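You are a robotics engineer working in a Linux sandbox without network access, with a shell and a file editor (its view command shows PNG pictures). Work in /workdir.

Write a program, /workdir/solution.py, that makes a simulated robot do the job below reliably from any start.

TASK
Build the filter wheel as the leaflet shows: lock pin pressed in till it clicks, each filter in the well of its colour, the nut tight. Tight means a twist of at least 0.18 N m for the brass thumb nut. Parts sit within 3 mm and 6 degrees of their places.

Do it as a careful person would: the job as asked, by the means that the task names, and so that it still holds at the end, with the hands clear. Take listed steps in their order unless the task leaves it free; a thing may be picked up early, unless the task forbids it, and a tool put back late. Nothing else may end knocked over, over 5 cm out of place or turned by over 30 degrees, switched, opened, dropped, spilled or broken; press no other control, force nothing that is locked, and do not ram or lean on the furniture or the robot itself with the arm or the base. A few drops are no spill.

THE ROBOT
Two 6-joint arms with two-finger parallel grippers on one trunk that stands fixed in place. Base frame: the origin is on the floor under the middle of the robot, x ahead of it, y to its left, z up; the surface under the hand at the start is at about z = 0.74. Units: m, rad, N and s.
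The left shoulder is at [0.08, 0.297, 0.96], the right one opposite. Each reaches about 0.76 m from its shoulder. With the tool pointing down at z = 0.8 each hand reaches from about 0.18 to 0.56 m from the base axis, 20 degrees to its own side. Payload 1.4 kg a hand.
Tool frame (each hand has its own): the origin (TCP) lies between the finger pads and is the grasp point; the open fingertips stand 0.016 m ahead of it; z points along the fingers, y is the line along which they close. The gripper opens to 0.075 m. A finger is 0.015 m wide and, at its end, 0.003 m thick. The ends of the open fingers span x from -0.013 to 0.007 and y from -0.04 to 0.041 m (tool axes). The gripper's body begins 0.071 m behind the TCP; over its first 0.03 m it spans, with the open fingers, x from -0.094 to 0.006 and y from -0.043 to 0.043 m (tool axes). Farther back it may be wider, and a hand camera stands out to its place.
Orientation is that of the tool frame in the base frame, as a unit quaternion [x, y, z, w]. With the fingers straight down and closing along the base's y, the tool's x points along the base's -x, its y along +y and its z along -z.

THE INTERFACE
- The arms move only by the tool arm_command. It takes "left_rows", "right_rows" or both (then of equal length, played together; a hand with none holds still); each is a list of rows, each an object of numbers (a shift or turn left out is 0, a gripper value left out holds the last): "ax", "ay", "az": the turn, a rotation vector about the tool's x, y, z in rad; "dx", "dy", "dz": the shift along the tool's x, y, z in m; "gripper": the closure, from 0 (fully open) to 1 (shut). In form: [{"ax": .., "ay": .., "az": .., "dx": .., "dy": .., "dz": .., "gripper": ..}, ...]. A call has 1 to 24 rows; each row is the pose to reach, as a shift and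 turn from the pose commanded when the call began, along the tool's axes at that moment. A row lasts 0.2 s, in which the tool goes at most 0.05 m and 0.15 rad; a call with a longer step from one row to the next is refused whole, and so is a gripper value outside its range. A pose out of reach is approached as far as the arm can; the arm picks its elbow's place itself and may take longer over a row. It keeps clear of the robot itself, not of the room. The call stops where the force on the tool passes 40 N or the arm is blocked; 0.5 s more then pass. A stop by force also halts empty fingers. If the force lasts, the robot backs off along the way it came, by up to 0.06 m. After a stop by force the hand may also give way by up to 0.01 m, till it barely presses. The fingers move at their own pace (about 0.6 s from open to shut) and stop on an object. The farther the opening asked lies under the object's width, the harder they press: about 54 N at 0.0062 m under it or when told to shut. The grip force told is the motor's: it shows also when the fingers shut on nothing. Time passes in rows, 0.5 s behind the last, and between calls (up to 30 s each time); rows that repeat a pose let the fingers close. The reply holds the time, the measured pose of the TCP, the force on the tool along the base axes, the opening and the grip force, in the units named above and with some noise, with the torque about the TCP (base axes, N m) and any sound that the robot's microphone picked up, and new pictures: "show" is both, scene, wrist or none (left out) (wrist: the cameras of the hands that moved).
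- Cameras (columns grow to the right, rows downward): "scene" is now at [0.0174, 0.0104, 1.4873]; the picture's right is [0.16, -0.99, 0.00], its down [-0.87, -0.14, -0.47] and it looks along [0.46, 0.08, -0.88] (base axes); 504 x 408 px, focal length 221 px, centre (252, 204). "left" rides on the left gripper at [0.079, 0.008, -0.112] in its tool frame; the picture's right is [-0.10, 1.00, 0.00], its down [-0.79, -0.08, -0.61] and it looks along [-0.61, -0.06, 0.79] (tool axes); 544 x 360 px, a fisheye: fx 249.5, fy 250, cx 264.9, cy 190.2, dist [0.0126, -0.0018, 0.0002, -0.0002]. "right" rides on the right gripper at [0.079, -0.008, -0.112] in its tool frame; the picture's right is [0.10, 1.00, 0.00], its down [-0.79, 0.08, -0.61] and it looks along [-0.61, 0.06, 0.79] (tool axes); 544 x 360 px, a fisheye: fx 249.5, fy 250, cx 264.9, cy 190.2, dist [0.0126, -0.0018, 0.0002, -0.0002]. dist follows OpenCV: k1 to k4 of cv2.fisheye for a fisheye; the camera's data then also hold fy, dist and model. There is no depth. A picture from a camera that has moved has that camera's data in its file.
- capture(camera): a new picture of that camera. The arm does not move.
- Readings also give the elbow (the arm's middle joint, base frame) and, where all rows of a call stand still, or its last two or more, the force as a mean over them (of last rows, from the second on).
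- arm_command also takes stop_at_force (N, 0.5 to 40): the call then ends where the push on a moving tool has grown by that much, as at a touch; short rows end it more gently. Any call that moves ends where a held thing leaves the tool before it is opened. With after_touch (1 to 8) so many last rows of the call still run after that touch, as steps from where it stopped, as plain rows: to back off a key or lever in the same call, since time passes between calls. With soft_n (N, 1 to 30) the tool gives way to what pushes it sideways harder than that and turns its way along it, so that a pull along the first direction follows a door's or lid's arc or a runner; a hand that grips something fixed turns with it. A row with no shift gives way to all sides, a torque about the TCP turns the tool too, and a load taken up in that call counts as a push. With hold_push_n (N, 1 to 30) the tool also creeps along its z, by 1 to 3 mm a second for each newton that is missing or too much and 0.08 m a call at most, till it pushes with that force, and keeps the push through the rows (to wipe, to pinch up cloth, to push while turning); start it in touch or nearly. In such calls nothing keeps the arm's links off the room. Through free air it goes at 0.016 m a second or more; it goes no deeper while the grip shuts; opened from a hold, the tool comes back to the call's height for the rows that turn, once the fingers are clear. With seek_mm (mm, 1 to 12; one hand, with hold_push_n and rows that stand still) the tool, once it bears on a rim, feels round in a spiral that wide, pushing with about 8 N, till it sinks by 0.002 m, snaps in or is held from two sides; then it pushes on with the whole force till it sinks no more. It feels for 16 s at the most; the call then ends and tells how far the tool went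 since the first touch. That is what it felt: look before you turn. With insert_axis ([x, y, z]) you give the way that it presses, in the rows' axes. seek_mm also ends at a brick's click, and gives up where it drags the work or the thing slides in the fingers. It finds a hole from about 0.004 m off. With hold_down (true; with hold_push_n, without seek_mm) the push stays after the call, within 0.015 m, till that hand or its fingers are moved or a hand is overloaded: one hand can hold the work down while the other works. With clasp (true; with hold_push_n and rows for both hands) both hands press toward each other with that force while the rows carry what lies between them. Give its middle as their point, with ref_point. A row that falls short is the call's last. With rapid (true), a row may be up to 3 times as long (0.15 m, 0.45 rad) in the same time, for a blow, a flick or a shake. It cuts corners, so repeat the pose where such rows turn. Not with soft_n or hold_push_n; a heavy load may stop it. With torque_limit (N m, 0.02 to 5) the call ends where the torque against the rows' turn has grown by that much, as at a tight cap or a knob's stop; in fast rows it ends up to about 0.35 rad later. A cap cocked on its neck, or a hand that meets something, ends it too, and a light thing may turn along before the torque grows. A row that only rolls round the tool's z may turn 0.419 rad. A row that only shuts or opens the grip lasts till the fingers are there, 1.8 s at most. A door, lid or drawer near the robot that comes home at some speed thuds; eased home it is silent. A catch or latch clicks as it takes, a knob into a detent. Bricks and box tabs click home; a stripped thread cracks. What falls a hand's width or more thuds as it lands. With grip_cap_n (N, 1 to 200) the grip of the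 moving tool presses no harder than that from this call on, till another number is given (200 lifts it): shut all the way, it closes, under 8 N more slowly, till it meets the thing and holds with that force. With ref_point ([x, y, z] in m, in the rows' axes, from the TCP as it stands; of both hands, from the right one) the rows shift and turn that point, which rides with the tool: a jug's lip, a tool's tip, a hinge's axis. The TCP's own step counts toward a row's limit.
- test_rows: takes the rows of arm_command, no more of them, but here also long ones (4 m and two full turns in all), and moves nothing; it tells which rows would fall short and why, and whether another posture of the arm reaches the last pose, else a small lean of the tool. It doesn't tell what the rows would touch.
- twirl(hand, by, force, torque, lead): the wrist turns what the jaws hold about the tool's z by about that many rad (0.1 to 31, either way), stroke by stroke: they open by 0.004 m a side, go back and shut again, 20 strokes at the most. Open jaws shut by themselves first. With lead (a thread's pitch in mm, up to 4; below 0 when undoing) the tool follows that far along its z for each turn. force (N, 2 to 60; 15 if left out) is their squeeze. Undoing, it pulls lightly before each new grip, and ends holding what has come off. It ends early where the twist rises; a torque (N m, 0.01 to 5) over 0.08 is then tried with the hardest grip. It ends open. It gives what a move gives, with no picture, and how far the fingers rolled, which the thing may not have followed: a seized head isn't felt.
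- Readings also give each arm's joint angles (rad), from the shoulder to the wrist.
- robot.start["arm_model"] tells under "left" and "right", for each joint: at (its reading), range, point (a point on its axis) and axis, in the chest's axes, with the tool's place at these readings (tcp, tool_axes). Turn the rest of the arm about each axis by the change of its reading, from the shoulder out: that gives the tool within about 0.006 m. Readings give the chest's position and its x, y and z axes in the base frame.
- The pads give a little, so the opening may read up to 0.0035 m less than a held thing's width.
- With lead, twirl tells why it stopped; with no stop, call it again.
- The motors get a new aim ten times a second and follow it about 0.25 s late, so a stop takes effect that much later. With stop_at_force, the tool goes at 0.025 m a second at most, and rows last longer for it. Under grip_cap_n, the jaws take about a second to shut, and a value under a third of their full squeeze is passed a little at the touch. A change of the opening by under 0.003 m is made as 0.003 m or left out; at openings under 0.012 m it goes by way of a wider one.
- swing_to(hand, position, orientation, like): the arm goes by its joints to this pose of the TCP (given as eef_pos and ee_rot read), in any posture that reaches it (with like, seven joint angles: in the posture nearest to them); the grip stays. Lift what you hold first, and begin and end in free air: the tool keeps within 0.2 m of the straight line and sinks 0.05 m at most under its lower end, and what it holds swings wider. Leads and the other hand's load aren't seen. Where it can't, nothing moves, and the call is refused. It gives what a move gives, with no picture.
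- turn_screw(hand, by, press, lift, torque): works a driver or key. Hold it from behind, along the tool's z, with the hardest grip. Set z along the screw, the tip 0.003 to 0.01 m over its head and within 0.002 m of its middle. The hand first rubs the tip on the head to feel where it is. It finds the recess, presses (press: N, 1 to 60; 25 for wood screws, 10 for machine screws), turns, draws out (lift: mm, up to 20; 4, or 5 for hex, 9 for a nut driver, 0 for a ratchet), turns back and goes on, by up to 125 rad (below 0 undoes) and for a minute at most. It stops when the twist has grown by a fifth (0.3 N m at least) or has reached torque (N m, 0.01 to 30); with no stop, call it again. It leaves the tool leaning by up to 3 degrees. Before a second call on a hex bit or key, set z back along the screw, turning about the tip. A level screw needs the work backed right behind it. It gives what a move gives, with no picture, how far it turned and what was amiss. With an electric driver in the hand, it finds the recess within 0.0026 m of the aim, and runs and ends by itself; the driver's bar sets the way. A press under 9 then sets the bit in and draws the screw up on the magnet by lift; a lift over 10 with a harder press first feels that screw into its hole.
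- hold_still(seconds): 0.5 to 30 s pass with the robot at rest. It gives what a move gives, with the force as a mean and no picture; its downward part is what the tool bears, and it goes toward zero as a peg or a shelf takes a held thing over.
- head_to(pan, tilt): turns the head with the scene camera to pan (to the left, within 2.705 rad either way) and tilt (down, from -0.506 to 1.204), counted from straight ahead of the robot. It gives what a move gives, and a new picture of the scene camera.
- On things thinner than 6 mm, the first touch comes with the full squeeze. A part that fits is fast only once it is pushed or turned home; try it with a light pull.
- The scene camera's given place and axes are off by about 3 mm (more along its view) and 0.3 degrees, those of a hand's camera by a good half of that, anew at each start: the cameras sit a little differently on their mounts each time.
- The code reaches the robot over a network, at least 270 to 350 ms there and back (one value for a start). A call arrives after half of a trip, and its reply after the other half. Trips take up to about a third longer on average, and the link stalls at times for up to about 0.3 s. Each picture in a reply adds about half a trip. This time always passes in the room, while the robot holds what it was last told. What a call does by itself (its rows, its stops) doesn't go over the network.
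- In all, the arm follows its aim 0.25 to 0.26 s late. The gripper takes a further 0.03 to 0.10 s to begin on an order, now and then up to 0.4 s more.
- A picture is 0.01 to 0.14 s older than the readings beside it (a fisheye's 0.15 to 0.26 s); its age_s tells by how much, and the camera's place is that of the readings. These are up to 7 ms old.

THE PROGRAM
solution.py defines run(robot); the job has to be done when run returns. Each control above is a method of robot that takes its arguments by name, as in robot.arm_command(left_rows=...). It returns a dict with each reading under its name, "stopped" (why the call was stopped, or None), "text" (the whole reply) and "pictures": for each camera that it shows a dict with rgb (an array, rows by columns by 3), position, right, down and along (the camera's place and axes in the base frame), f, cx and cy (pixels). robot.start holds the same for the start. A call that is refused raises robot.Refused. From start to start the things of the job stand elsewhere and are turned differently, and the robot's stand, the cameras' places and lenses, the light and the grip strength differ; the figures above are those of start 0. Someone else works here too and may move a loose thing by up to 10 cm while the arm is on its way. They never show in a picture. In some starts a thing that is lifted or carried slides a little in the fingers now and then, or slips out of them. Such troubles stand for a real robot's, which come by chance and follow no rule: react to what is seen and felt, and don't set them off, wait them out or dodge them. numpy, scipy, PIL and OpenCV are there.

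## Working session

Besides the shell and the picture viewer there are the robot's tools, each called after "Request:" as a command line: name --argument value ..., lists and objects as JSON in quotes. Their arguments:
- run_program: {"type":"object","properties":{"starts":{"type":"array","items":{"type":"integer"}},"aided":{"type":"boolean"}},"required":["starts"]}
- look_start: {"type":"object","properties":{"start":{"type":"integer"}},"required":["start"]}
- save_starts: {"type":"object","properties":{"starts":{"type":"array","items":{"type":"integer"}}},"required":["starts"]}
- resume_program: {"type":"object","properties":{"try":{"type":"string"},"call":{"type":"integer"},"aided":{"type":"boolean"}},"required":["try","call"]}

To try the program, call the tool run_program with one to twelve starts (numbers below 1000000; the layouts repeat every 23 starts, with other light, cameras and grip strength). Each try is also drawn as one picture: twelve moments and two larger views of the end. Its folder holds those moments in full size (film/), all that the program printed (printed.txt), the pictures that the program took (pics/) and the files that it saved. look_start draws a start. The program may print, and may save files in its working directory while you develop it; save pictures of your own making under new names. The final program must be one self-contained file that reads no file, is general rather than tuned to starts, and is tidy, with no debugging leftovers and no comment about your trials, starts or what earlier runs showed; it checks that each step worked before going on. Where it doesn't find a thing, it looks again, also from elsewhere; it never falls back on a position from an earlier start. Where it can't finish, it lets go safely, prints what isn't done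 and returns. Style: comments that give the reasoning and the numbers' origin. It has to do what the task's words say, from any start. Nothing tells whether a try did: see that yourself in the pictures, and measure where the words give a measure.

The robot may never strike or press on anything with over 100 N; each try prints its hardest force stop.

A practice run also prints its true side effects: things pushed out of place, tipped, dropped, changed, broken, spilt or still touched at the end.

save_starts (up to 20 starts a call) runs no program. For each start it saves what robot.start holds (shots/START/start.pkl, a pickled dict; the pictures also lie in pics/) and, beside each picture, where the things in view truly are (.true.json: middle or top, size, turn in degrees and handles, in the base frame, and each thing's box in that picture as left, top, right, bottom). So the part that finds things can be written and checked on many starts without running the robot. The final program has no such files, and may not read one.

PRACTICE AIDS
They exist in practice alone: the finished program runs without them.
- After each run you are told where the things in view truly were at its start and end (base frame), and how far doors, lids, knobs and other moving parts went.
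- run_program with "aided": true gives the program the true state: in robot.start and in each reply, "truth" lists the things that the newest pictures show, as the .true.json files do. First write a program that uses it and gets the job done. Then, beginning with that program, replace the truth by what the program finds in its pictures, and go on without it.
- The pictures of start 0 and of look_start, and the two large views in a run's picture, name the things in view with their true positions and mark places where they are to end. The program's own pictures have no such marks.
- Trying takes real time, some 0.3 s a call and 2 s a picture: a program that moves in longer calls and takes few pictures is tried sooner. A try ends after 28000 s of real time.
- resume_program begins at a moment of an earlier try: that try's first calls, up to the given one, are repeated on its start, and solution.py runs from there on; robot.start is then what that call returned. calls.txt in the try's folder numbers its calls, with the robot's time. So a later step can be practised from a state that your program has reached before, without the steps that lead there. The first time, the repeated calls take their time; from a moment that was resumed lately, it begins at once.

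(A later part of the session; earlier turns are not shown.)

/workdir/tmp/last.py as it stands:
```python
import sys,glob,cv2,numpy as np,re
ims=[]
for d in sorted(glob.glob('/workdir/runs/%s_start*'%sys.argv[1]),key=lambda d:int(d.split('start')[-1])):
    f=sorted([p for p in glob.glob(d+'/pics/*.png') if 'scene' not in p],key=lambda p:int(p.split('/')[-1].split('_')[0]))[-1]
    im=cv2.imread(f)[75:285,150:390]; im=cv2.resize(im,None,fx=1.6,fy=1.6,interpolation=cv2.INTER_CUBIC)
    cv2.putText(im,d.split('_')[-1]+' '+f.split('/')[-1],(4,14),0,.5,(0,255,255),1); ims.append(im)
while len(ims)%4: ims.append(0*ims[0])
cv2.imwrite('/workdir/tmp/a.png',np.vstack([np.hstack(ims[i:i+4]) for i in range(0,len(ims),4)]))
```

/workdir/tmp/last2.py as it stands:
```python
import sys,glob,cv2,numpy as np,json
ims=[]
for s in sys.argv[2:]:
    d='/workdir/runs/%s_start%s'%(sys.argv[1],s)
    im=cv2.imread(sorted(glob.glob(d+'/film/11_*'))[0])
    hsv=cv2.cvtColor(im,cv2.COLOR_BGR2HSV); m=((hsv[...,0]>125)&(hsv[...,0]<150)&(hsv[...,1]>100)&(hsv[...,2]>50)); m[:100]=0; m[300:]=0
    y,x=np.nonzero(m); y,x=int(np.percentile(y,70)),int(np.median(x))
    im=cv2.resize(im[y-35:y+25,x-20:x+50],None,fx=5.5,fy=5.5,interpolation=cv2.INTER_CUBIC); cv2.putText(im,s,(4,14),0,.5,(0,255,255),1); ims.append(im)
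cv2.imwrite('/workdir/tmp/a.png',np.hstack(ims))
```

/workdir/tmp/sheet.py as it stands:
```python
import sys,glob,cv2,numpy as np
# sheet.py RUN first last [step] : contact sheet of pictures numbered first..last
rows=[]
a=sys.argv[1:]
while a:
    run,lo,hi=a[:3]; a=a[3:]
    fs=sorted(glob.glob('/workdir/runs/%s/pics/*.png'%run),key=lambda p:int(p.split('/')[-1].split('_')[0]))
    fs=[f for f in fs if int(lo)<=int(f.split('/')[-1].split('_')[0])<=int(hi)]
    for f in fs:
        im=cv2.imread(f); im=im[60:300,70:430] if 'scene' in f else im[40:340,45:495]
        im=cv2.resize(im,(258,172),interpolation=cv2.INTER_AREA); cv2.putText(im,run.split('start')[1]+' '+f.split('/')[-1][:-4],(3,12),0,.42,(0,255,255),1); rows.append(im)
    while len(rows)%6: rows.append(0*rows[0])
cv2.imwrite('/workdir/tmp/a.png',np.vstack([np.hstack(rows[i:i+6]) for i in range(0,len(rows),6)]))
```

Request:
run_program --starts '[54,55,56,57,58,59,60,61]'

```text
start 54: the program ran to its end; ended at 1432 s after 425 calls; force stops 0; side effects: none; picture: runs/042_start54/film.png
truly, at the start (base frame, m): filter viewer lamp middle [0.46, 0.138, 0.792], turned -90.0 degrees; opal diffuser middle [0.341, 0.343, 0.746], turned -18.0 degrees; brass collar middle [0.47, 0.597, 0.747], turned -165.0 degrees; filter turret middle [0.535, 0.382, 0.757], turned 169.0 degrees; red filter cell middle [0.407, -0.032, 0.748], turned -29.0 degrees; orange filter cell middle [0.546, -0.15, 0.748], turned 140.0 degrees; yellow filter cell middle [0.346, -0.004, 0.748], turned 49.0 degrees; green filter cell middle [0.416, -0.29, 0.748], turned 85.0 degrees; blue filter cell middle [0.595, 0.138, 0.748], turned 5.0 degrees; purple filter cell middle [0.509, -0.089, 0.748],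 turned -120.0 degrees; keeper ring middle [0.392, -0.212, 0.747], turned 168.0 degrees; thick washer middle [0.617, 0.047, 0.745], turned -62.0 degrees; brass thumb nut middle [0.602, -0.012, 0.747], turned -30.0 degrees; lock pin middle [0.363, 0.427, 0.747], turned -130.0 degrees; pin holder middle [0.365, 0.467, 0.75], turned -61.0 degrees
truly, at the end (base frame, m): filter viewer lamp middle [0.46, 0.138, 0.792], turned -90.0 degrees; filter turret middle [0.46, 0.13, 0.809], turned -90.0 degrees; red filter cell middle [0.408, 0.14, 0.804], turned 101.0 degrees; orange filter cell middle [0.434, 0.095, 0.804], turned 170.0 degrees; yellow filter cell middle [0.485, 0.095, 0.804], turned -21.0 degrees; green filter cell middle [0.512, 0.141, 0.804], turned -155.0 degrees; blue filter cell middle [0.486, 0.185, 0.804], turned 34.0 degrees; purple filter cell middle [0.433, 0.185, 0.804], turned -110.0 degrees; keeper ring middle [0.46, 0.139, 0.819], turned -151.0 degrees; thick washer middle [0.46, 0.14, 0.832], turned -43.0 degrees; brass thumb nut middle [0.46, 0.14, 0.844], turned -21.0 degrees; pin holder middle [0.365, 0.467, 0.75], turned -61.0 degrees
Setback: that is the washer, not the diffuser
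The pin has clicked, under a push of 24 N.
The nut is tight: the wrist reads 0.37 N m.
The filter wheel is built.

start 55: the program ran to its end; ended at 1512 s after 438 calls; force stops 0; side effects: none; picture: runs/042_start55/film.png
truly, at the start (base frame, m): filter viewer lamp middle [0.417, 0.133, 0.792], turned 153.0 degrees; opal diffuser middle [0.296, 0.386, 0.746], turned 54.0 degrees; brass collar middle [0.402, 0.557, 0.747], turned -92.0 degrees; filter turret middle [0.49, 0.398, 0.757], turned 8.0 degrees; red filter cell middle [0.383, -0.209, 0.748], turned -104.0 degrees; orange filter cell middle [0.399, -0.303, 0.748], turned 140.0 degrees; yellow filter cell middle [0.41, -0.081, 0.748], turned 1.0 degrees; green filter cell middle [0.325, -0.332, 0.748], turned 49.0 degrees; blue filter cell middle [0.534, -0.172, 0.748], turned -180.0 degrees; purple filter cell middle [0.542, -0.092, 0.748], turned 65.0 degrees; keeper ring middle [0.325, -0.05, 0.747], turned -90.0 degrees; thick washer middle [0.474, -0.131, 0.745], turned 90.0 degrees; brass thumb nut middle [0.483, -0.047, 0.747], turned 74.0 degrees; lock pin middle [0.297, 0.584, 0.747], turned -158.0 degrees; pin holder middle [0.325, 0.475, 0.75], turned -90.0 degrees
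truly, at the end (base frame, m): filter viewer lamp middle [0.417, 0.133, 0.792], turned 153.0 degrees; filter turret middle [0.41, 0.137, 0.809], turned 153.0 degrees; red filter cell middle [0.442, 0.179, 0.804], turned -64.0 degrees; orange filter cell middle [0.391, 0.176, 0.804], turned -119.0 degrees; yellow filter cell middle [0.367, 0.13, 0.804], turned 21.0 degrees; green filter cell middle [0.395, 0.086, 0.804], turned -10.0 degrees; blue filter cell middle [0.447, 0.089, 0.804], turned -159.0 degrees; purple filter cell middle [0.471, 0.135, 0.804], turned 85.0 degrees; keeper ring middle [0.419, 0.132, 0.819], turned -60.0 degrees; thick washer middle [0.419, 0.132, 0.832], turned 120.0 degrees; brass thumb nut middle [0.419, 0.132, 0.844], turned 78.0 degrees; lock pin middle [0.341, 0.173, 0.798], turned 95.0 degrees; pin holder middle [0.325, 0.475, 0.75], turned -90.0 degrees
Setback: that is the washer, not the diffuser
The pin has clicked, under a push of 24 N.
Setback: the green does not go down
The nut is tight: the wrist reads 0.38 N m.
The filter wheel is built.

start 56: the program ran to its end; ended at 1474 s after 442 calls; force stops 0; side effects: none; picture: runs/042_start56/film.png
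truly, at the start (base frame, m): filter viewer lamp middle [0.522, 0.041, 0.792], turned -91.0 degrees; opal diffuser middle [0.378, 0.137, 0.746], turned 154.0 degrees; brass collar middle [0.38, 0.269, 0.747], turned 44.0 degrees; filter turret middle [0.581, 0.297, 0.757], turned 166.0 degrees; red filter cell middle [0.612, -0.343, 0.748], turned -131.0 degrees; orange filter cell middle [0.456, -0.202, 0.748], turned -120.0 degrees; yellow filter cell middle [0.524, -0.331, 0.748], turned 110.0 degrees; green filter cell middle [0.512, -0.12, 0.748], turned 19.0 degrees; blue filter cell middle [0.637, -0.192, 0.748], turned -4.0 degrees; purple filter cell middle [0.394, -0.087, 0.748], turned -33.0 degrees; keeper ring middle [0.703, -0.307, 0.747], turned -160.0 degrees; thick washer middle [0.543, -0.196, 0.745], turned -38.0 degrees; brass thumb nut middle [0.453, -0.147, 0.747], turned 70.0 degrees; lock pin middle [0.553, 0.426, 0.747], turned -55.0 degrees; pin holder middle [0.425, 0.375, 0.75], turned -90.0 degrees
truly, at the end (base frame, m): filter viewer lamp middle [0.522, 0.041, 0.792], turned -91.0 degrees; filter turret middle [0.521, 0.032, 0.809], turned -91.0 degrees; red filter cell middle [0.47, 0.044, 0.804], turned -91.0 degrees; orange filter cell middle [0.494, -0.002, 0.804], turned -99.0 degrees; yellow filter cell middle [0.546, -0.003, 0.804], turned 141.0 degrees; green filter cell middle [0.573, 0.042, 0.804], turned 19.0 degrees; blue filter cell middle [0.548, 0.088, 0.804], turned 26.0 degrees; purple filter cell middle [0.496, 0.088, 0.804], turned -13.0 degrees; keeper ring middle [0.521, 0.043, 0.819], turned -121.0 degrees; thick washer middle [0.522, 0.043, 0.832], turned -7.0 degrees; brass thumb nut middle [0.522,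 0.043, 0.844], turned 80.0 degrees; lock pin middle [0.52, -0.045, 0.798], turned 146.0 degrees; pin holder middle [0.425, 0.375, 0.75], turned -90.0 degrees
Setback: that is the washer, not the diffuser
The pin has clicked, under a push of 19 N.
The nut is tight: the wrist reads 0.39 N m.
The filter wheel is built.

start 57: the program ran to its end; ended at 1835 s after 544 calls; force stops 0; side effects: none; picture: runs/042_start57/film.png
truly, at the start (base frame, m): filter viewer lamp middle [0.523, -0.009, 0.792], turned 109.0 degrees; opal diffuser middle [0.358, 0.245, 0.746], turned -78.0 degrees; brass collar middle [0.337, 0.059, 0.747], turned 37.0 degrees; filter turret middle [0.509, 0.239, 0.757], turned 25.0 degrees; red filter cell middle [0.551, -0.25, 0.748], turned -138.0 degrees; orange filter cell middle [0.48, -0.227, 0.748], turned 149.0 degrees; yellow filter cell middle [0.348, -0.389, 0.748], turned -10.0 degrees; green filter cell middle [0.424, -0.334, 0.748], turned 126.0 degrees; blue filter cell middle [0.35, -0.314, 0.748], turned 88.0 degrees; purple filter cell middle [0.553, -0.313, 0.748], turned -18.0 degrees; keeper ring middle [0.346, -0.235, 0.747], turned -79.0 degrees; thick washer middle [0.391, -0.447, 0.745], turned -162.0 degrees; brass thumb nut middle [0.622, -0.297, 0.747], turned -15.0 degrees; lock pin middle [0.313, 0.303, 0.747], turned 43.0 degrees; pin holder middle [0.375, 0.325, 0.75], turned -90.0 degrees
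truly, at the end (base frame, m): filter viewer lamp middle [0.523, -0.009, 0.792], turned 109.0 degrees; filter turret middle [0.52, -0.001, 0.809], turned 109.0 degrees; red filter cell middle [0.572, 0.007, 0.804], turned -148.0 degrees; orange filter cell middle [0.533, 0.041, 0.804], turned -171.0 degrees; yellow filter cell middle [0.484, 0.023, 0.804], turned 50.0 degrees; green filter cell middle [0.475, -0.028, 0.804], turned 66.0 degrees; blue filter cell middle [0.514, -0.061, 0.804], turned 8.0 degrees; purple filter cell middle [0.563, -0.044, 0.804], turned 13.0 degrees; keeper ring middle [0.524, -0.01, 0.819], turned -49.0 degrees; thick washer middle [0.524, -0.01, 0.832], turned -92.0 degrees; brass thumb nut middle [0.524, -0.011, 0.844], turned 12.0 degrees; lock pin middle [0.495, 0.073, 0.798], turned 91.0 degrees; pin holder middle [0.375, 0.325, 0.75], turned -90.0 degrees
Setback: the diffuser stays on a rim
The pin has clicked, under a push of 29 N.
The nut is tight: the wrist reads 0.38 N m.
The filter wheel is built.

start 58: the program ran to its end; ended at 1604 s after 497 calls; force stops 0; side effects: none; picture: runs/042_start58/film.png
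truly, at the start (base frame, m): filter viewer lamp middle [0.539, 0.179, 0.792], turned -7.0 degrees; opal diffuser middle [0.39, 0.371, 0.746], turned 72.0 degrees; brass collar middle [0.463, 0.566, 0.747], turned -101.0 degrees; filter turret middle [0.68, 0.464, 0.757], turned -11.0 degrees; red filter cell middle [0.478, -0.189, 0.748], turned 57.0 degrees; orange filter cell middle [0.625, -0.116, 0.748], turned 157.0 degrees; yellow filter cell middle [0.482, -0.3, 0.748], turned 25.0 degrees; green filter cell middle [0.419, -0.1, 0.748], turned 37.0 degrees; blue filter cell middle [0.557, -0.022, 0.748], turned 43.0 degrees; purple filter cell middle [0.674, -0.293, 0.748], turned 39.0 degrees; keeper ring middle [0.436, 0.006, 0.747], turned 103.0 degrees; thick washer middle [0.421, -0.173, 0.745], turned -4.0 degrees; brass thumb nut middle [0.539, -0.188, 0.747], turned -78.0 degrees; lock pin middle [0.39, 0.234, 0.747], turned 66.0 degrees; pin holder middle [0.425, 0.475, 0.75], turned -90.0 degrees
truly, at the end (base frame, m): filter viewer lamp middle [0.539, 0.179, 0.792], turned -7.0 degrees; filter turret middle [0.547, 0.179, 0.809], turned -7.0 degrees; red filter cell middle [0.531, 0.128, 0.804], turned 87.0 degrees; orange filter cell middle [0.579, 0.149, 0.804], turned -163.0 degrees; yellow filter cell middle [0.585, 0.2, 0.804], turned 95.0 degrees; green filter cell middle [0.543, 0.231, 0.804], turned 76.0 degrees; blue filter cell middle [0.495, 0.211, 0.804], turned 63.0 degrees; purple filter cell middle [0.49, 0.16, 0.804], turned 89.0 degrees; keeper ring middle [0.537, 0.18, 0.819], turned 134.0 degrees; thick washer middle [0.537, 0.18, 0.832], turned 35.0 degrees; brass thumb nut middle [0.537, 0.18, 0.844], turned -37.0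 degrees; lock pin middle [0.625, 0.169, 0.798], turned 129.0 degrees; pin holder middle [0.425, 0.475, 0.75], turned -90.0 degrees
The pin has clicked, under a push of 24 N.
The nut is tight: the wrist reads 0.41 N m.
The filter wheel is built.

start 59: the program ran to its end; ended at 1421 s after 411 calls; force stops 0; side effects: none; picture: runs/042_start59/film.png
truly, at the start (base frame, m): filter viewer lamp middle [0.433, 0.238, 0.792], turned 178.0 degrees; opal diffuser middle [0.552, 0.382, 0.746], turned -94.0 degrees; brass collar middle [0.396, 0.371, 0.747], turned 0.0 degrees; filter turret middle [0.622, 0.509, 0.757], turned -180.0 degrees; red filter cell middle [0.4, -0.045, 0.748], turned -134.0 degrees; orange filter cell middle [0.506, -0.183, 0.748], turned -3.0 degrees; yellow filter cell middle [0.364, -0.191, 0.748], turned 178.0 degrees; green filter cell middle [0.538, -0.078, 0.748], turned 138.0 degrees; blue filter cell middle [0.326, 0.086, 0.748], turned 26.0 degrees; purple filter cell middle [0.715, -0.12, 0.748], turned -114.0 degrees; keeper ring middle [0.424, 0.067, 0.747], turned 101.0 degrees; thick washer middle [0.598, 0.148, 0.745], turned -89.0 degrees; brass thumb nut middle [0.359, -0.119, 0.747], turned 160.0 degrees; lock pin middle [0.355, 0.615, 0.747], turned 112.0 degrees; pin holder middle [0.375, 0.525, 0.75], turned -90.0 degrees
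truly, at the end (base frame, m): filter viewer lamp middle [0.433, 0.238, 0.792], turned 177.0 degrees; filter turret middle [0.425, 0.238, 0.809], turned 177.0 degrees; red filter cell middle [0.437, 0.289, 0.804], turned -174.0 degrees; orange filter cell middle [0.391, 0.266, 0.804], turned 48.0 degrees; yellow filter cell middle [0.389, 0.213, 0.804], turned -171.0 degrees; green filter cell middle [0.432, 0.185, 0.804], turned 158.0 degrees; blue filter cell middle [0.478, 0.21, 0.804], turned 56.0 degrees; purple filter cell middle [0.48, 0.261, 0.804], turned -54.0 degrees; keeper ring middle [0.435, 0.237, 0.819], turned 121.0 degrees; thick washer middle [0.434, 0.237, 0.832], turned -83.0 degrees; brass thumb nut middle [0.435, 0.238, 0.844], turned 82.0 degrees; lock pin middle [0.347, 0.241, 0.798], turned -89.0 degrees; pin holder middle [0.375, 0.525, 0.75], turned -90.0 degrees
Setback: the diffuser is not where it was
The pin has clicked, under a push of 29 N.
The nut is tight: the wrist reads 0.38 N m.
The filter wheel is built.

start 60: the program ran to its end; ended at 1815 s after 538 calls; force stops 0; side effects: none; picture: runs/042_start60/film.png
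truly, at the start (base frame, m): filter viewer lamp middle [0.51, -0.012, 0.792], turned -90.0 degrees; opal diffuser middle [0.438, 0.138, 0.746], turned 25.0 degrees; brass collar middle [0.52, 0.453, 0.747], turned 11.0 degrees; filter turret middle [0.582, 0.254, 0.757], turned 69.0 degrees; red filter cell middle [0.581, -0.202, 0.748], turned 17.0 degrees; orange filter cell middle [0.638, -0.063, 0.748], turned 95.0 degrees; yellow filter cell middle [0.522, -0.241, 0.748], turned 42.0 degrees; green filter cell middle [0.607, -0.34, 0.748], turned -158.0 degrees; blue filter cell middle [0.671, -0.001, 0.748], turned -174.0 degrees; purple filter cell middle [0.38, -0.087, 0.748], turned -174.0 degrees; keeper ring middle [0.416, -0.232, 0.747], turned -94.0 degrees; thick washer middle [0.382, -0.324, 0.745], turned 46.0 degrees; brass thumb nut middle [0.548, -0.316, 0.747], turned 57.0 degrees; lock pin middle [0.446, 0.434, 0.747], turned -130.0 degrees; pin holder middle [0.425, 0.325, 0.75], turned -90.0 degrees
truly, at the end (base frame, m): filter viewer lamp middle [0.51, -0.012, 0.792], turned -90.0 degrees; filter turret middle [0.51, -0.02, 0.809], turned -90.0 degrees; red filter cell middle [0.458, -0.01, 0.804], turned 47.0 degrees; orange filter cell middle [0.483, -0.055, 0.804], turned 85.0 degrees; yellow filter cell middle [0.536, -0.055, 0.804], turned 62.0 degrees; green filter cell middle [0.562, -0.01, 0.804], turned -128.0 degrees; blue filter cell middle [0.536, 0.035, 0.804], turned -120.0 degrees; purple filter cell middle [0.484, 0.035, 0.804], turned -155.0 degrees; keeper ring middle [0.51, -0.01, 0.819], turned -74.0 degrees; thick washer middle [0.51, -0.01, 0.832], turned 126.0 degrees; brass thumb nut middle [0.51, -0.01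, 0.844], turned 77.0 degrees; lock pin middle [0.51, -0.098, 0.798], turned -91.0 degrees; pin holder middle [0.425, 0.325, 0.75], turned -90.0 degrees
The pin has clicked, under a push of 19 N.
The nut is tight: the wrist reads 0.40 N m.
The filter wheel is built.

start 61: the program ran to its end; ended at 1577 s after 484 calls; force stops 0; side effects: none; picture: runs/042_start61/film.png
truly, at the start (base frame, m): filter viewer lamp middle [0.535, 0.016, 0.792], turned -107.0 degrees; opal diffuser middle [0.383, 0.02, 0.746], turned 169.0 degrees; brass collar middle [0.503, 0.187, 0.747], turned 154.0 degrees; filter turret middle [0.614, 0.354, 0.757], turned 6.0 degrees; red filter cell middle [0.574, -0.225, 0.748], turned 44.0 degrees; orange filter cell middle [0.74, -0.255, 0.748], turned 146.0 degrees; yellow filter cell middle [0.471, -0.152, 0.748], turned -106.0 degrees; green filter cell middle [0.371, -0.411, 0.748], turned 172.0 degrees; blue filter cell middle [0.683, -0.285, 0.748], turned -2.0 degrees; purple filter cell middle [0.556, -0.167, 0.748], turned -81.0 degrees; keeper ring middle [0.463, -0.422, 0.747], turned -90.0 degrees; thick washer middle [0.578, -0.329, 0.745], turned -147.0 degrees; brass thumb nut middle [0.446, -0.212, 0.747], turned -90.0 degrees; lock pin middle [0.424, 0.234, 0.747], turned -145.0 degrees; pin holder middle [0.425, 0.325, 0.75], turned -90.0 degrees
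truly, at the end (base frame, m): filter viewer lamp middle [0.535, 0.016, 0.792], turned -107.0 degrees; filter turret middle [0.532, 0.008, 0.809], turned -107.0 degrees; red filter cell middle [0.486, 0.033, 0.804], turned 74.0 degrees; orange filter cell middle [0.497, -0.018, 0.804], turned 166.0 degrees; yellow filter cell middle [0.547, -0.033, 0.804], turned -95.0 degrees; green filter cell middle [0.585, 0.003, 0.804], turned 152.0 degrees; blue filter cell middle [0.574, 0.053, 0.804], turned 27.0 degrees; purple filter cell middle [0.524, 0.069, 0.804], turned -62.0 degrees; keeper ring middle [0.535, 0.018, 0.819], turned -40.0 degrees; thick washer middle [0.535, 0.018, 0.832], turned -117.0 degrees; brass thumb nut middle [0.535, 0.018, 0.844], turned -61.0 degrees; pin holder middle [0.425, 0.325, 0.75], turned -90.0 degrees
Setback: that is the washer, not the diffuser
The pin has clicked, under a push of 24 N.
The nut is tight: the wrist reads 0.37 N m.
The filter wheel is built.
```

```bash
cd /workdir && diff solution.py runs/042_start54/solution.py && python tmp/last.py 042 && cp tmp/a.png tmp/b.png && python tmp/last2.py 042 54 61 55 57 && python - <<'E'
import cv2,numpy as np
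a=cv2.imread('/workdir/tmp/b.png'); b=cv2.imread('/workdir/tmp/a.png'); b=cv2.resize(b,(a.shape[1],int(b.shape[0]*a.shape[1]/b.shape[1])))
cv2.imwrite('/workdir/tmp/a.png',np.vstack([a,b]))
E
```

```text
(no output)
```

View /workdir/tmp/a.png

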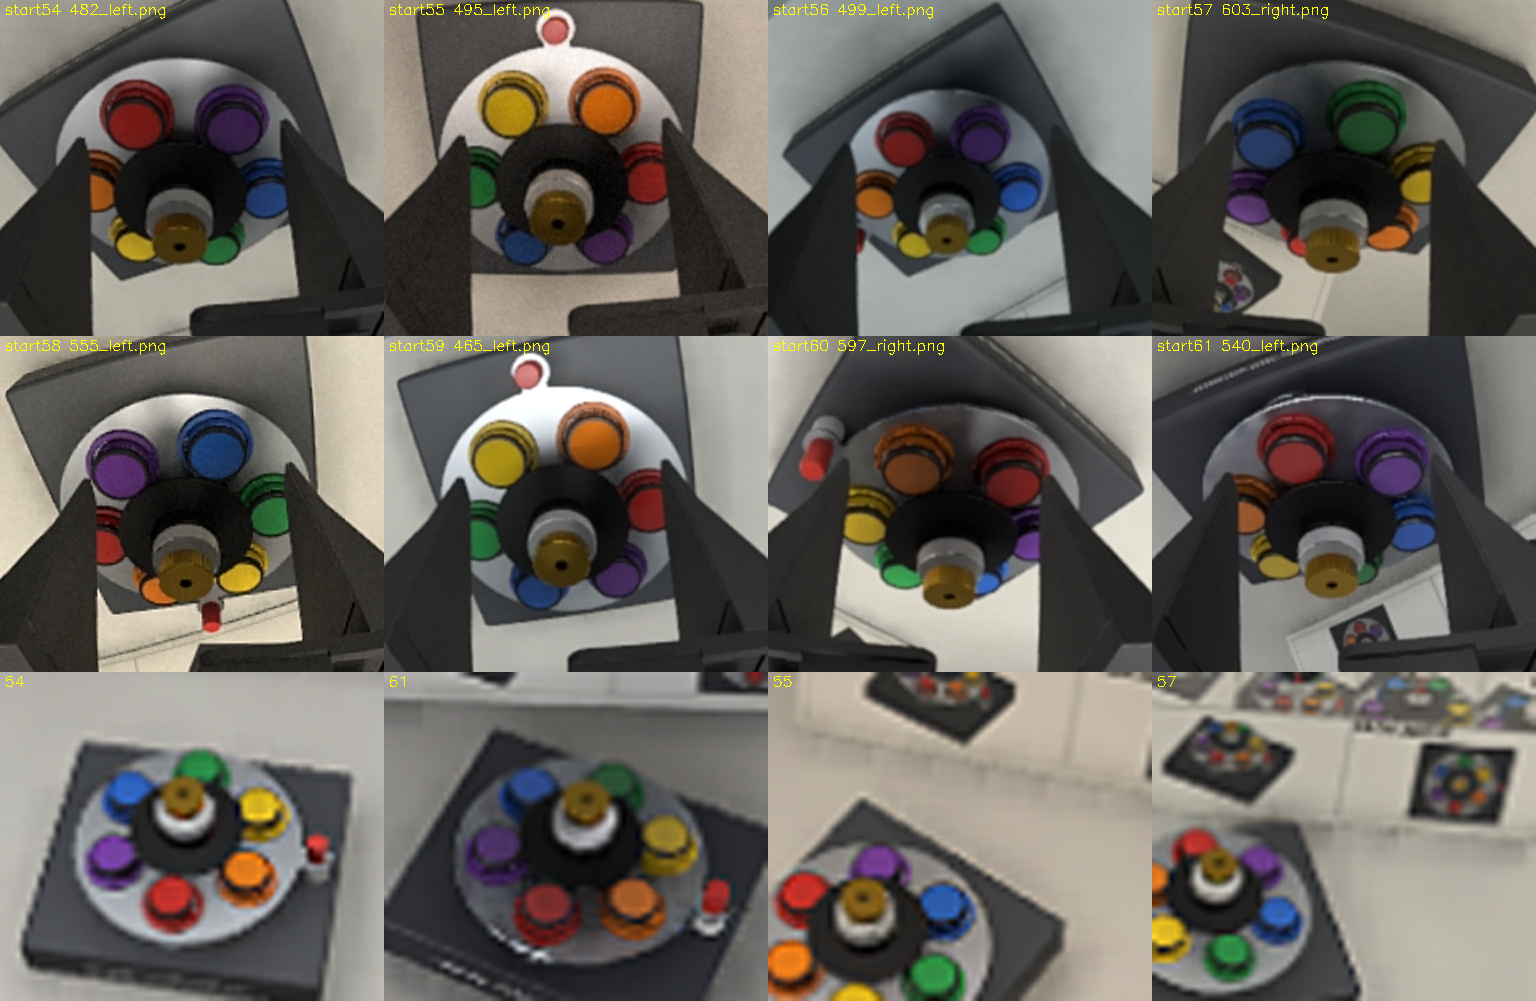

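Request:
run_program --starts '[62,63,64,65,66,67,68]'

```text
start 62: the program ran to its end; ended at 1401 s after 416 calls; force stops 0; side effects: none; picture: runs/043_start62/film.png
truly, at the start (base frame, m): filter viewer lamp middle [0.476, 0.111, 0.792], turned -93.0 degrees; opal diffuser middle [0.419, 0.295, 0.746], turned 36.0 degrees; brass collar middle [0.482, 0.498, 0.747], turned -3.0 degrees; filter turret middle [0.566, 0.359, 0.757], turned 9.0 degrees; red filter cell middle [0.534, -0.203, 0.748], turned -149.0 degrees; orange filter cell middle [0.636, 0.166, 0.748], turned 155.0 degrees; yellow filter cell middle [0.641, -0.267, 0.748], turned 6.0 degrees; green filter cell middle [0.395, -0.394, 0.748], turned -116.0 degrees; blue filter cell middle [0.48, -0.045, 0.748], turned 169.0 degrees; purple filter cell middle [0.456, -0.257, 0.748], turned -53.0 degrees; keeper ring middle [0.427, -0.141, 0.747], turned 127.0 degrees; thick washer middle [0.612, -0.044, 0.745], turned -17.0 degrees; brass thumb nut middle [0.4, -0.264, 0.747], turned -88.0 degrees; lock pin middle [0.45, 0.552, 0.747], turned 111.0 degrees; pin holder middle [0.425, 0.425, 0.75], turned -90.0 degrees
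truly, at the end (base frame, m): filter viewer lamp middle [0.476, 0.111, 0.792], turned -93.0 degrees; filter turret middle [0.479, 0.103, 0.809], turned -77.0 degrees; red filter cell middle [0.534, -0.203, 0.748], turned -149.0 degrees; orange filter cell middle [0.636, 0.166, 0.748], turned 155.0 degrees; yellow filter cell middle [0.641, -0.267, 0.748], turned 6.0 degrees; green filter cell middle [0.395, -0.394, 0.748], turned -116.0 degrees; blue filter cell middle [0.48, -0.045, 0.748], turned 169.0 degrees; purple filter cell middle [0.463, -0.302, 0.748], turned -65.0 degrees; keeper ring middle [0.427, -0.141, 0.747], turned 127.0 degrees; thick washer middle [0.612, -0.044, 0.745], turned -17.0 degrees; brass thumb nut middle [0.4, -0.264, 0.747], turned -88.0 degrees; lock pin middle [0.472, 0.025, 0.795], turned 155.0 degrees; pin holder middle [0.425, 0.425, 0.75], turned -90.0 degrees
The pin has clicked, under a push of 24 N.
Setback: the lamp is not where it was
Setback: the lamp is not where it was
Setback: the lamp is not where it was
Setback: the lamp is not where it was
Setback: the lamp is not where it was
Setback: the lamp is nowhere to be seen
Setback: the lamp is not where it was
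Setback: the lamp is not where it was
Setback: the lamp is not where it was
Setback: the lamp is nowhere to be seen
Setback: the lamp is not where it was
Stopped: it takes too many steps. Not done: purple, blue, green, yellow, orange, red, keeper, washer, nut

start 63: the program ran to its end; ended at 1472 s after 432 calls; force stops 0; side effects: none; picture: runs/043_start63/film.png
truly, at the start (base frame, m): filter viewer lamp middle [0.46, 0.138, 0.792], turned -90.0 degrees; opal diffuser middle [0.325, 0.168, 0.746], turned 162.0 degrees; brass collar middle [0.462, 0.348, 0.747], turned -28.0 degrees; filter turret middle [0.638, 0.486, 0.757], turned 53.0 degrees; red filter cell middle [0.558, -0.025, 0.748], turned 165.0 degrees; orange filter cell middle [0.63, 0.023, 0.748], turned 98.0 degrees; yellow filter cell middle [0.391, -0.168, 0.748], turned -90.0 degrees; green filter cell middle [0.607, 0.132, 0.748], turned 99.0 degrees; blue filter cell middle [0.619, -0.115, 0.748], turned -50.0 degrees; purple filter cell middle [0.332, 0.052, 0.748], turned 34.0 degrees; keeper ring middle [0.42, -0.089, 0.747], turned -15.0 degrees; thick washer middle [0.477, -0.304, 0.745], turned 168.0 degrees; brass thumb nut middle [0.441, -0.21, 0.747], turned 101.0 degrees; lock pin middle [0.41, 0.276, 0.747], turned -155.0 degrees; pin holder middle [0.375, 0.475, 0.75], turned -90.0 degrees
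truly, at the end (base frame, m): filter viewer lamp middle [0.46, 0.138, 0.792], turned -90.0 degrees; filter turret middle [0.46, 0.13, 0.809], turned -90.0 degrees; red filter cell middle [0.408, 0.14, 0.804], turned -175.0 degrees; orange filter cell middle [0.434, 0.095, 0.804], turned 117.0 degrees; yellow filter cell middle [0.486, 0.095, 0.804], turned -60.0 degrees; green filter cell middle [0.512, 0.141, 0.804], turned 129.0 degrees; blue filter cell middle [0.486, 0.185, 0.804], turned -20.0 degrees; purple filter cell middle [0.433, 0.185, 0.804], turned 124.0 degrees; keeper ring middle [0.46, 0.14, 0.819], turned 15.0 degrees; thick washer middle [0.46, 0.14, 0.832], turned -142.0 degrees; brass thumb nut middle [0.46, 0.14, 0.844], turned 106.0 degrees; pin holder middle [0.375, 0.475, 0.75], turned -90.0 degrees
Setback: that is the washer, not the diffuser
Setback: the diffuser is not where it was
The pin has clicked, under a push of 19 N.
The nut is tight: the wrist reads 0.40 N m.
The filter wheel is built.

start 64: the program ran to its end; ended at 1445 s after 431 calls; force stops 0; side effects: none; picture: runs/043_start64/film.png
truly, at the start (base frame, m): filter viewer lamp middle [0.458, 0.172, 0.792], turned 92.0 degrees; opal diffuser middle [0.325, 0.168, 0.746], turned 156.0 degrees; brass collar middle [0.323, 0.453, 0.747], turned 87.0 degrees; filter turret middle [0.513, 0.457, 0.757], turned 3.0 degrees; red filter cell middle [0.384, -0.189, 0.748], turned -59.0 degrees; orange filter cell middle [0.324, -0.218, 0.748], turned -66.0 degrees; yellow filter cell middle [0.522, -0.238, 0.748], turned -15.0 degrees; green filter cell middle [0.434, -0.252, 0.748], turned 159.0 degrees; blue filter cell middle [0.369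, 0.029, 0.748], turned 178.0 degrees; purple filter cell middle [0.592, -0.089, 0.748], turned -160.0 degrees; keeper ring middle [0.433, -0.052, 0.747], turned -3.0 degrees; thick washer middle [0.606, 0.243, 0.745], turned -37.0 degrees; brass thumb nut middle [0.572, -0.155, 0.747], turned -65.0 degrees; lock pin middle [0.497, 0.334, 0.747], turned 7.0 degrees; pin holder middle [0.375, 0.525, 0.75], turned -90.0 degrees
truly, at the end (base frame, m): filter viewer lamp middle [0.458, 0.172, 0.792], turned 92.0 degrees; filter turret middle [0.457, 0.18, 0.809], turned 92.0 degrees; red filter cell middle [0.51, 0.172, 0.804], turned -19.0 degrees; orange filter cell middle [0.482, 0.216, 0.804], turned -17.0 degrees; yellow filter cell middle [0.43, 0.214, 0.804], turned 25.0 degrees; green filter cell middle [0.406, 0.168, 0.804], turned -121.0 degrees; blue filter cell middle [0.434, 0.124, 0.804], turned -171.0 degrees; purple filter cell middle [0.486, 0.126, 0.804], turned -140.0 degrees; keeper ring middle [0.458, 0.17, 0.819], turned 57.0 degrees; thick washer middle [0.458, 0.169, 0.832], turned -17.0 degrees; brass thumb nut middle [0.458, 0.17, 0.844], turned -41.0 degrees; lock pin middle [0.455, 0.258, 0.798], turned 89.0 degrees; pin holder middle [0.375, 0.525, 0.75], turned -90.0 degrees
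Setback: the collar does not go down
Setback: that is the washer, not the diffuser
The pin has clicked, under a push of 24 N.
The nut is tight: the wrist reads 0.49 N m.
The filter wheel is built.

start 65: the program ran to its end; ended at 1333 s after 402 calls; force stops 1, the hardest at 40 N; side effects: none; picture: runs/043_start65/film.png
truly, at the start (base frame, m): filter viewer lamp middle [0.505, 0.154, 0.792], turned -89.0 degrees; opal diffuser middle [0.339, 0.282, 0.746], turned 162.0 degrees; brass collar middle [0.386, 0.345, 0.747], turned 146.0 degrees; filter turret middle [0.541, 0.389, 0.757], turned -69.0 degrees; red filter cell middle [0.558, -0.039, 0.748], turned -50.0 degrees; orange filter cell middle [0.428, -0.257, 0.748], turned -152.0 degrees; yellow filter cell middle [0.501, -0.134, 0.748], turned 119.0 degrees; green filter cell middle [0.337, 0.124, 0.748], turned 13.0 degrees; blue filter cell middle [0.359, -0.241, 0.748], turned 127.0 degrees; purple filter cell middle [0.349, -0.133, 0.748], turned -28.0 degrees; keeper ring middle [0.445, -0.028, 0.747], turned -140.0 degrees; thick washer middle [0.503, -0.194, 0.745], turned -177.0 degrees; brass thumb nut middle [0.335, -0.001, 0.747], turned 30.0 degrees; lock pin middle [0.365, 0.418, 0.747], turned -12.0 degrees; pin holder middle [0.375, 0.475, 0.75], turned -90.0 degrees
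truly, at the end (base frame, m): filter viewer lamp middle [0.505, 0.154, 0.792], turned -89.0 degrees; filter turret middle [0.505, 0.146, 0.809], turned -90.0 degrees; red filter cell middle [0.452, 0.155, 0.804], turned -50.0 degrees; orange filter cell middle [0.479, 0.11, 0.804], turned -82.0 degrees; yellow filter cell middle [0.531, 0.111, 0.804], turned 130.0 degrees; green filter cell middle [0.557, 0.156, 0.804], turned 23.0 degrees; blue filter cell middle [0.53, 0.201, 0.804], turned 177.0 degrees; purple filter cell middle [0.478, 0.201, 0.804], turned 21.0 degrees; keeper ring middle [0.505, 0.156, 0.819], turned -120.0 degrees; thick washer middle [0.505, 0.156, 0.832], turned -148.0 degrees; brass thumb nut middle [0.505, 0.156, 0.844], turned 52.0 degrees; pin holder middle [0.375, 0.475, 0.75], turned -90.0 degrees
The pin has clicked, under a push of 29 N.
The nut is tight: the wrist reads 0.37 N m.
The filter wheel is built.

start 66: the program ran to its end; ended at 1333 s after 393 calls; force stops 0; side effects: none; picture: runs/043_start66/film.png
truly, at the start (base frame, m): filter viewer lamp middle [0.483, 0.118, 0.792], turned -89.0 degrees; opal diffuser middle [0.387, 0.366, 0.746], turned -90.0 degrees; brass collar middle [0.423, 0.312, 0.747], turned -40.0 degrees; filter turret middle [0.549, 0.417, 0.757], turned 81.0 degrees; red filter cell middle [0.549, -0.097, 0.748], turned -12.0 degrees; orange filter cell middle [0.615, 0.148, 0.748], turned -70.0 degrees; yellow filter cell middle [0.484, -0.214, 0.748], turned -150.0 degrees; green filter cell middle [0.55, -0.165, 0.748], turned -154.0 degrees; blue filter cell middle [0.426, -0.293, 0.748], turned -115.0 degrees; purple filter cell middle [0.458, -0.106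, 0.748], turned 104.0 degrees; keeper ring middle [0.377, -0.055, 0.747], turned 101.0 degrees; thick washer middle [0.388, -0.203, 0.745], turned -132.0 degrees; brass thumb nut middle [0.339, 0.044, 0.747], turned 57.0 degrees; lock pin middle [0.554, 0.265, 0.747], turned -26.0 degrees; pin holder middle [0.375, 0.475, 0.75], turned -90.0 degrees
truly, at the end (base frame, m): filter viewer lamp middle [0.483, 0.118, 0.792], turned -89.0 degrees; filter turret middle [0.483, 0.11, 0.809], turned -88.0 degrees; red filter cell middle [0.431, 0.119, 0.804], turned 18.0 degrees; orange filter cell middle [0.458, 0.075, 0.804], turned -60.0 degrees; yellow filter cell middle [0.51, 0.077, 0.804], turned -120.0 degrees; green filter cell middle [0.535, 0.122, 0.804], turned -153.0 degrees; blue filter cell middle [0.508, 0.166, 0.804], turned -15.0 degrees; purple filter cell middle [0.455, 0.165, 0.804], turned 134.0 degrees; keeper ring middle [0.483, 0.12, 0.819], turned 131.0 degrees; thick washer middle [0.483, 0.12, 0.832], turned -93.0 degrees; brass thumb nut middle [0.483, 0.12, 0.844], turned 72.0 degrees; pin holder middle [0.375, 0.475, 0.75], turned -90.0 degrees
The pin has clicked, under a push of 19 N.
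The nut is tight: the wrist reads 0.41 N m.
The filter wheel is built.

start 67: the program ran to its end; ended at 1390 s after 408 calls; force stops 0; side effects: none; picture: runs/043_start67/film.png
truly, at the start (base frame, m): filter viewer lamp middle [0.48, 0.141, 0.792], turned 176.0 degrees; opal diffuser middle [0.527, 0.559, 0.746], turned 43.0 degrees; brass collar middle [0.397, 0.301, 0.747], turned -78.0 degrees; filter turret middle [0.556, 0.372, 0.757], turned 20.0 degrees; red filter cell middle [0.424, -0.119, 0.748], turned -103.0 degrees; orange filter cell middle [0.73, -0.16, 0.748], turned 14.0 degrees; yellow filter cell middle [0.642, -0.009, 0.748], turned -73.0 degrees; green filter cell middle [0.648, -0.1, 0.748], turned 9.0 degrees; blue filter cell middle [0.381, -0.187, 0.748], turned -34.0 degrees; purple filter cell middle [0.572, -0.042, 0.748], turned -160.0 degrees; keeper ring middle [0.451, -0.026, 0.747], turned 11.0 degrees; thick washer middle [0.576, -0.286, 0.745], turned 143.0 degrees; brass thumb nut middle [0.517, -0.178, 0.747], turned 126.0 degrees; lock pin middle [0.398, 0.39, 0.747], turned 166.0 degrees; pin holder middle [0.425, 0.475, 0.75], turned -90.0 degrees
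truly, at the end (base frame, m): filter viewer lamp middle [0.48, 0.141, 0.792], turned 176.0 degrees; filter turret middle [0.471, 0.142, 0.809], turned 177.0 degrees; red filter cell middle [0.485, 0.193, 0.804], turned -63.0 degrees; orange filter cell middle [0.439, 0.17, 0.804], turned 54.0 degrees; yellow filter cell middle [0.435, 0.118, 0.804], turned -54.0 degrees; green filter cell middle [0.479, 0.09, 0.804], turned 29.0 degrees; blue filter cell middle [0.525, 0.112, 0.804], turned 6.0 degrees; purple filter cell middle [0.528, 0.165, 0.804], turned -149.0 degrees; keeper ring middle [0.481, 0.141, 0.819], turned 31.0 degrees; thick washer middle [0.482, 0.141, 0.832], turned -168.0 degrees; brass thumb nut middle [0.482, 0.141, 0.844], turned 146.0 degrees; lock pin middle [0.394, 0.147, 0.798], turned -121.0 degrees; pin holder middle [0.425, 0.475, 0.75], turned -90.0 degrees
The pin has clicked, under a push of 19 N.
The nut is tight: the wrist reads 0.40 N m.
The filter wheel is built.

start 68: the program ran to its end; ended at 1328 s after 391 calls; force stops 0; side effects: none; picture: runs/043_start68/film.png
truly, at the start (base frame, m): filter viewer lamp middle [0.459, 0.075, 0.792], turned 152.0 degrees; opal diffuser middle [0.285, 0.299, 0.746], turned 70.0 degrees; brass collar middle [0.463, 0.558, 0.747], turned -38.0 degrees; filter turret middle [0.448, 0.355, 0.757], turned 13.0 degrees; red filter cell middle [0.338, -0.241, 0.748], turned -79.0 degrees; orange filter cell middle [0.388, -0.339, 0.748], turned -53.0 degrees; yellow filter cell middle [0.442, -0.124, 0.748], turned -69.0 degrees; green filter cell middle [0.278, -0.217, 0.748], turned -113.0 degrees; blue filter cell middle [0.525, -0.118, 0.748], turned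 -1.0 degrees; purple filter cell middle [0.486, -0.194, 0.748], turned 50.0 degrees; keeper ring middle [0.325, -0.106, 0.747], turned -89.0 degrees; thick washer middle [0.277, 0.196, 0.745], turned -160.0 degrees; brass thumb nut middle [0.676, -0.03, 0.747], turned 139.0 degrees; lock pin middle [0.257, 0.355, 0.747], turned -150.0 degrees; pin holder middle [0.325, 0.475, 0.75], turned -90.0 degrees
truly, at the end (base frame, m): filter viewer lamp middle [0.459, 0.075, 0.792], turned 152.0 degrees; filter turret middle [0.452, 0.079, 0.809], turned 152.0 degrees; red filter cell middle [0.486, 0.12, 0.804], turned -39.0 degrees; orange filter cell middle [0.434, 0.119, 0.804], turned -43.0 degrees; yellow filter cell middle [0.408, 0.072, 0.804], turned -48.0 degrees; green filter cell middle [0.436, 0.028, 0.804], turned -2.0 degrees; blue filter cell middle [0.488, 0.03, 0.804], turned 20.0 degrees; purple filter cell middle [0.513, 0.076, 0.804], turned 81.0 degrees; keeper ring middle [0.461, 0.075, 0.819], turned -60.0 degrees; thick washer middle [0.46, 0.075, 0.832], turned 99.0 degrees; brass thumb nut middle [0.461, 0.074, 0.844], turned 150.0 degrees; lock pin middle [0.383, 0.116, 0.798], turned 100.0 degrees; pin holder middle [0.325, 0.475, 0.75], turned -90.0 degrees
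The pin has clicked, under a push of 24 N.
The nut is tight: the wrist reads 0.39 N m.
The filter wheel is built.
```

```bash
cd /workdir; ls runs/043_start62/pics/*.png | sed 's/.*\///; s/.png//' | sort -n | tr '\n' ' '; python tmp/sheet.py 043_start62 50 125
```

```text
000_left 000_right 000_scene 004_scene 007_left 008_left 009_left 012_left 013_left 018_left 019_left 021_left 022_left 024_left 025_left 027_left 031_left 035_left 037_left 038_left 041_left 042_left 046_left 048_left 049_left 051_left 055_left 057_left 060_left 062_left 063_left 066_left 067_left 069_left 071_left 072_left 073_left 075_left 076_left 078_left 079_left 083_left 087_left 088_left 092_left 093_left 094_left 095_left 099_left 102_left 105_left 106_left 107_left 111_left 112_left 115_left 116_left 118_left 119_left 120_left 121_left 123_left 124_left 125_left 126_left 128_left 129_left 130_left 132_left 133_left 134_left 135_left 139_left 143_left 144_left 146_left 149_left 150_left 151_left 153_left 156_left 162_right 163_right 164_right 166_right 167_right 170_right 172_right 175_right 176_right 179_right 180_right 183_right 184_right 187_scene 189_right 190_right 191_right 193_right 194_right 197_right 199_right 202_right 203_right 206_right 207_right 210_right 211_right 214_scene 216_right 217_right 218_right 220_right 221_right 224_right 227_right 230_right 231_right 233_right 234_right 238_right 239_right 242_scene 244_right 245_right 246_right 248_right 249_right 251_right 252_right 253_right 255_right 256_right 257_right 258_right 260_right 263_right 264_right 267_right 268_right 271_right 272_right 275_scene 277_right 278_right 279_right 282_right 283_right 285_right 287_right 291_right 292_right 293_scene 296_right 298_right 300_right 303_right 306_right 310_right 313_right 316_right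 319_right 321_right 325_right 326_right 329_right 330_right 333_scene 335_right 336_right 337_right 339_right 340_right 343_right 345_right 348_right 349_right 352_right 353_right 356_right 357_right 360_scene 362_right 363_right 364_right 366_right 367_right 369_right 371_right 374_right 375_right 378_right 379_right 382_right 383_right 386_scene 388_right 389_right 390_right 392_right 393_right 395_right 397_right 400_right 401_right 402_scene 403_right 405_right 407_right 409_right 412_right 415_right 418_right 422_right 425_right 428_right 430_right 433_right 434_right 437_right 438_right 441_scene 443_right 444_right 445_right 447_right 448_right 450_right 452_right 455_right 456_right 458_right 459_right 463_right 464_right 467_scene 
```

View /workdir/tmp/a.png

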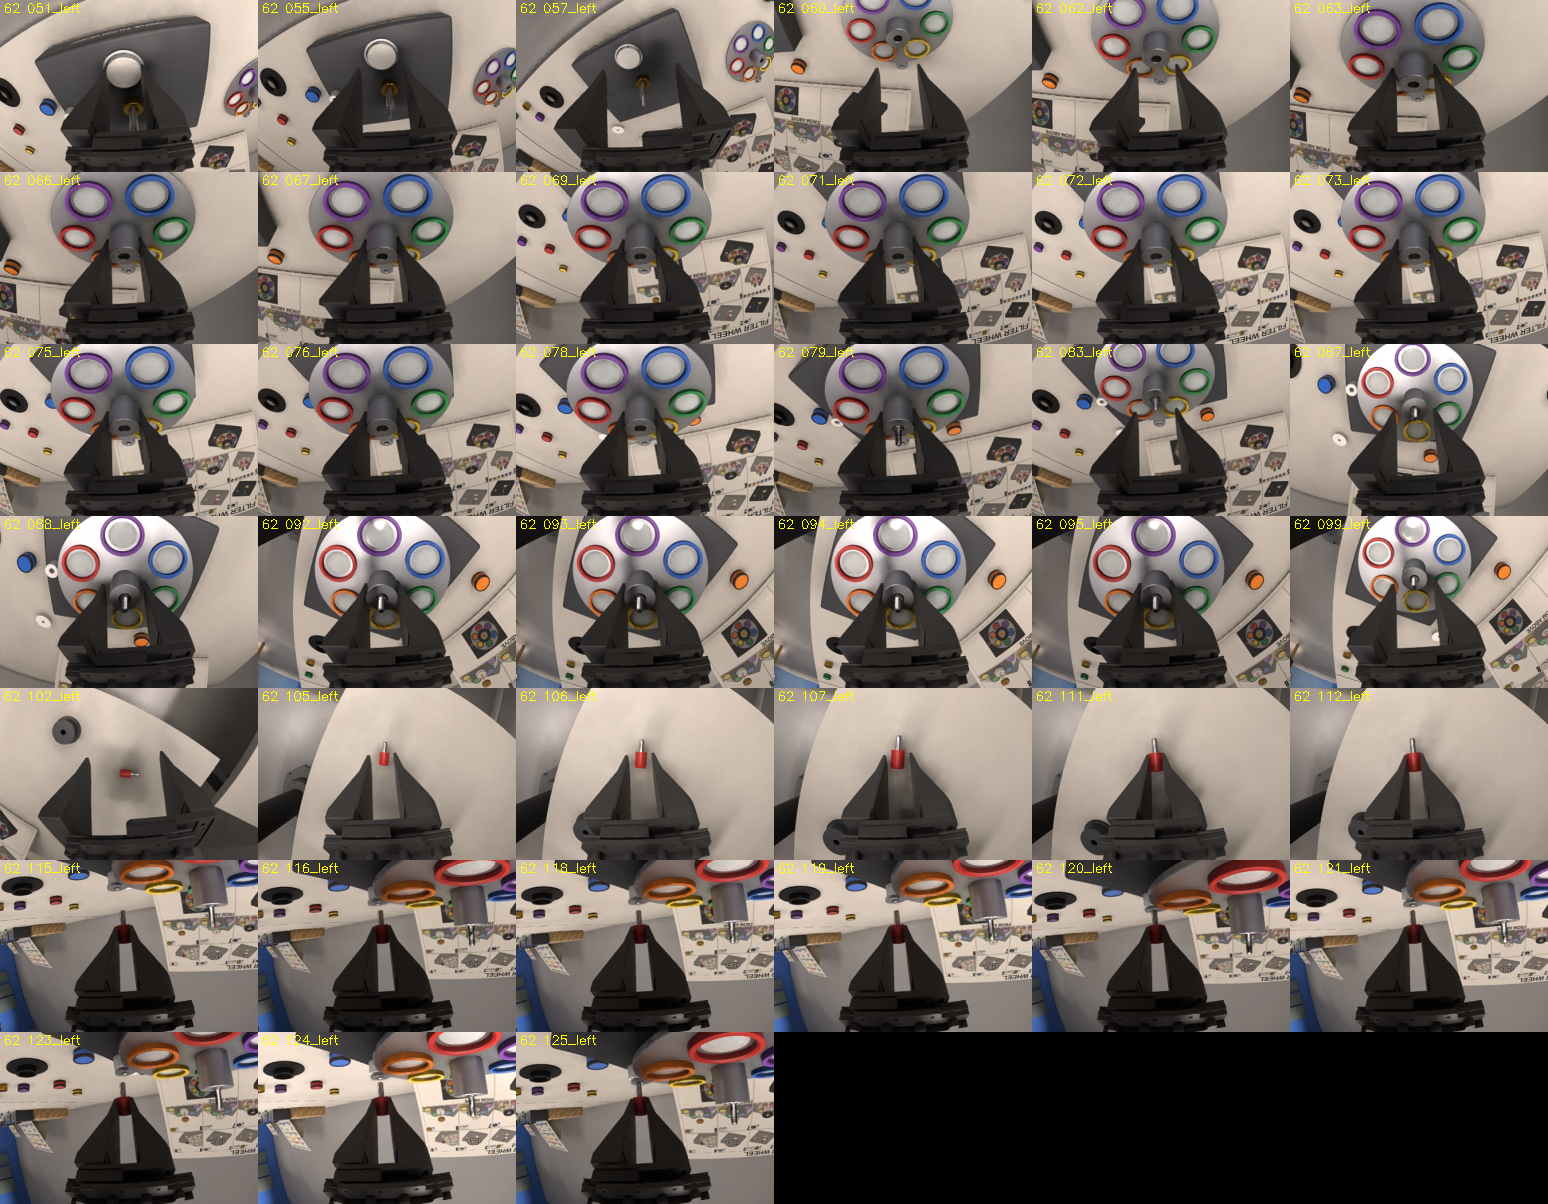

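```bash
cd /workdir && cat > tmp/zoom.py <<'E'
import sys,glob,cv2,numpy as np
run,lo,hi,x0,y0,x1,y1=sys.argv[1],*map(int,sys.argv[2:8]); n=int(sys.argv[8]) if len(sys.argv)>8 else 5
fs=sorted(glob.glob('/workdir/runs/%s/pics/*.png'%run),key=lambda p:int(p.split('/')[-1].split('_')[0]))
ims=[]
for f in fs:
    if lo<=int(f.split('/')[-1].split('_')[0])<=hi:
        s=1540//n/(x1-x0); im=cv2.resize(cv2.imread(f)[y0:y1,x0:x1],None,fx=s,fy=s,interpolation=cv2.INTER_CUBIC); cv2.putText(im,f.split('/')[-1][:-4],(3,im.shape[0]-6),0,.5,(0,255,255),1); ims.append(im)
while len(ims)%n: ims.append(0*ims[0])
cv2.imwrite('/workdir/tmp/a.png',np.vstack([np.hstack(ims[i:i+n]) for i in range(0,len(ims),n)]))
E
python tmp/zoom.py 043_start62 116 156 200 40 340 180 6
```

```text
(no output)
```

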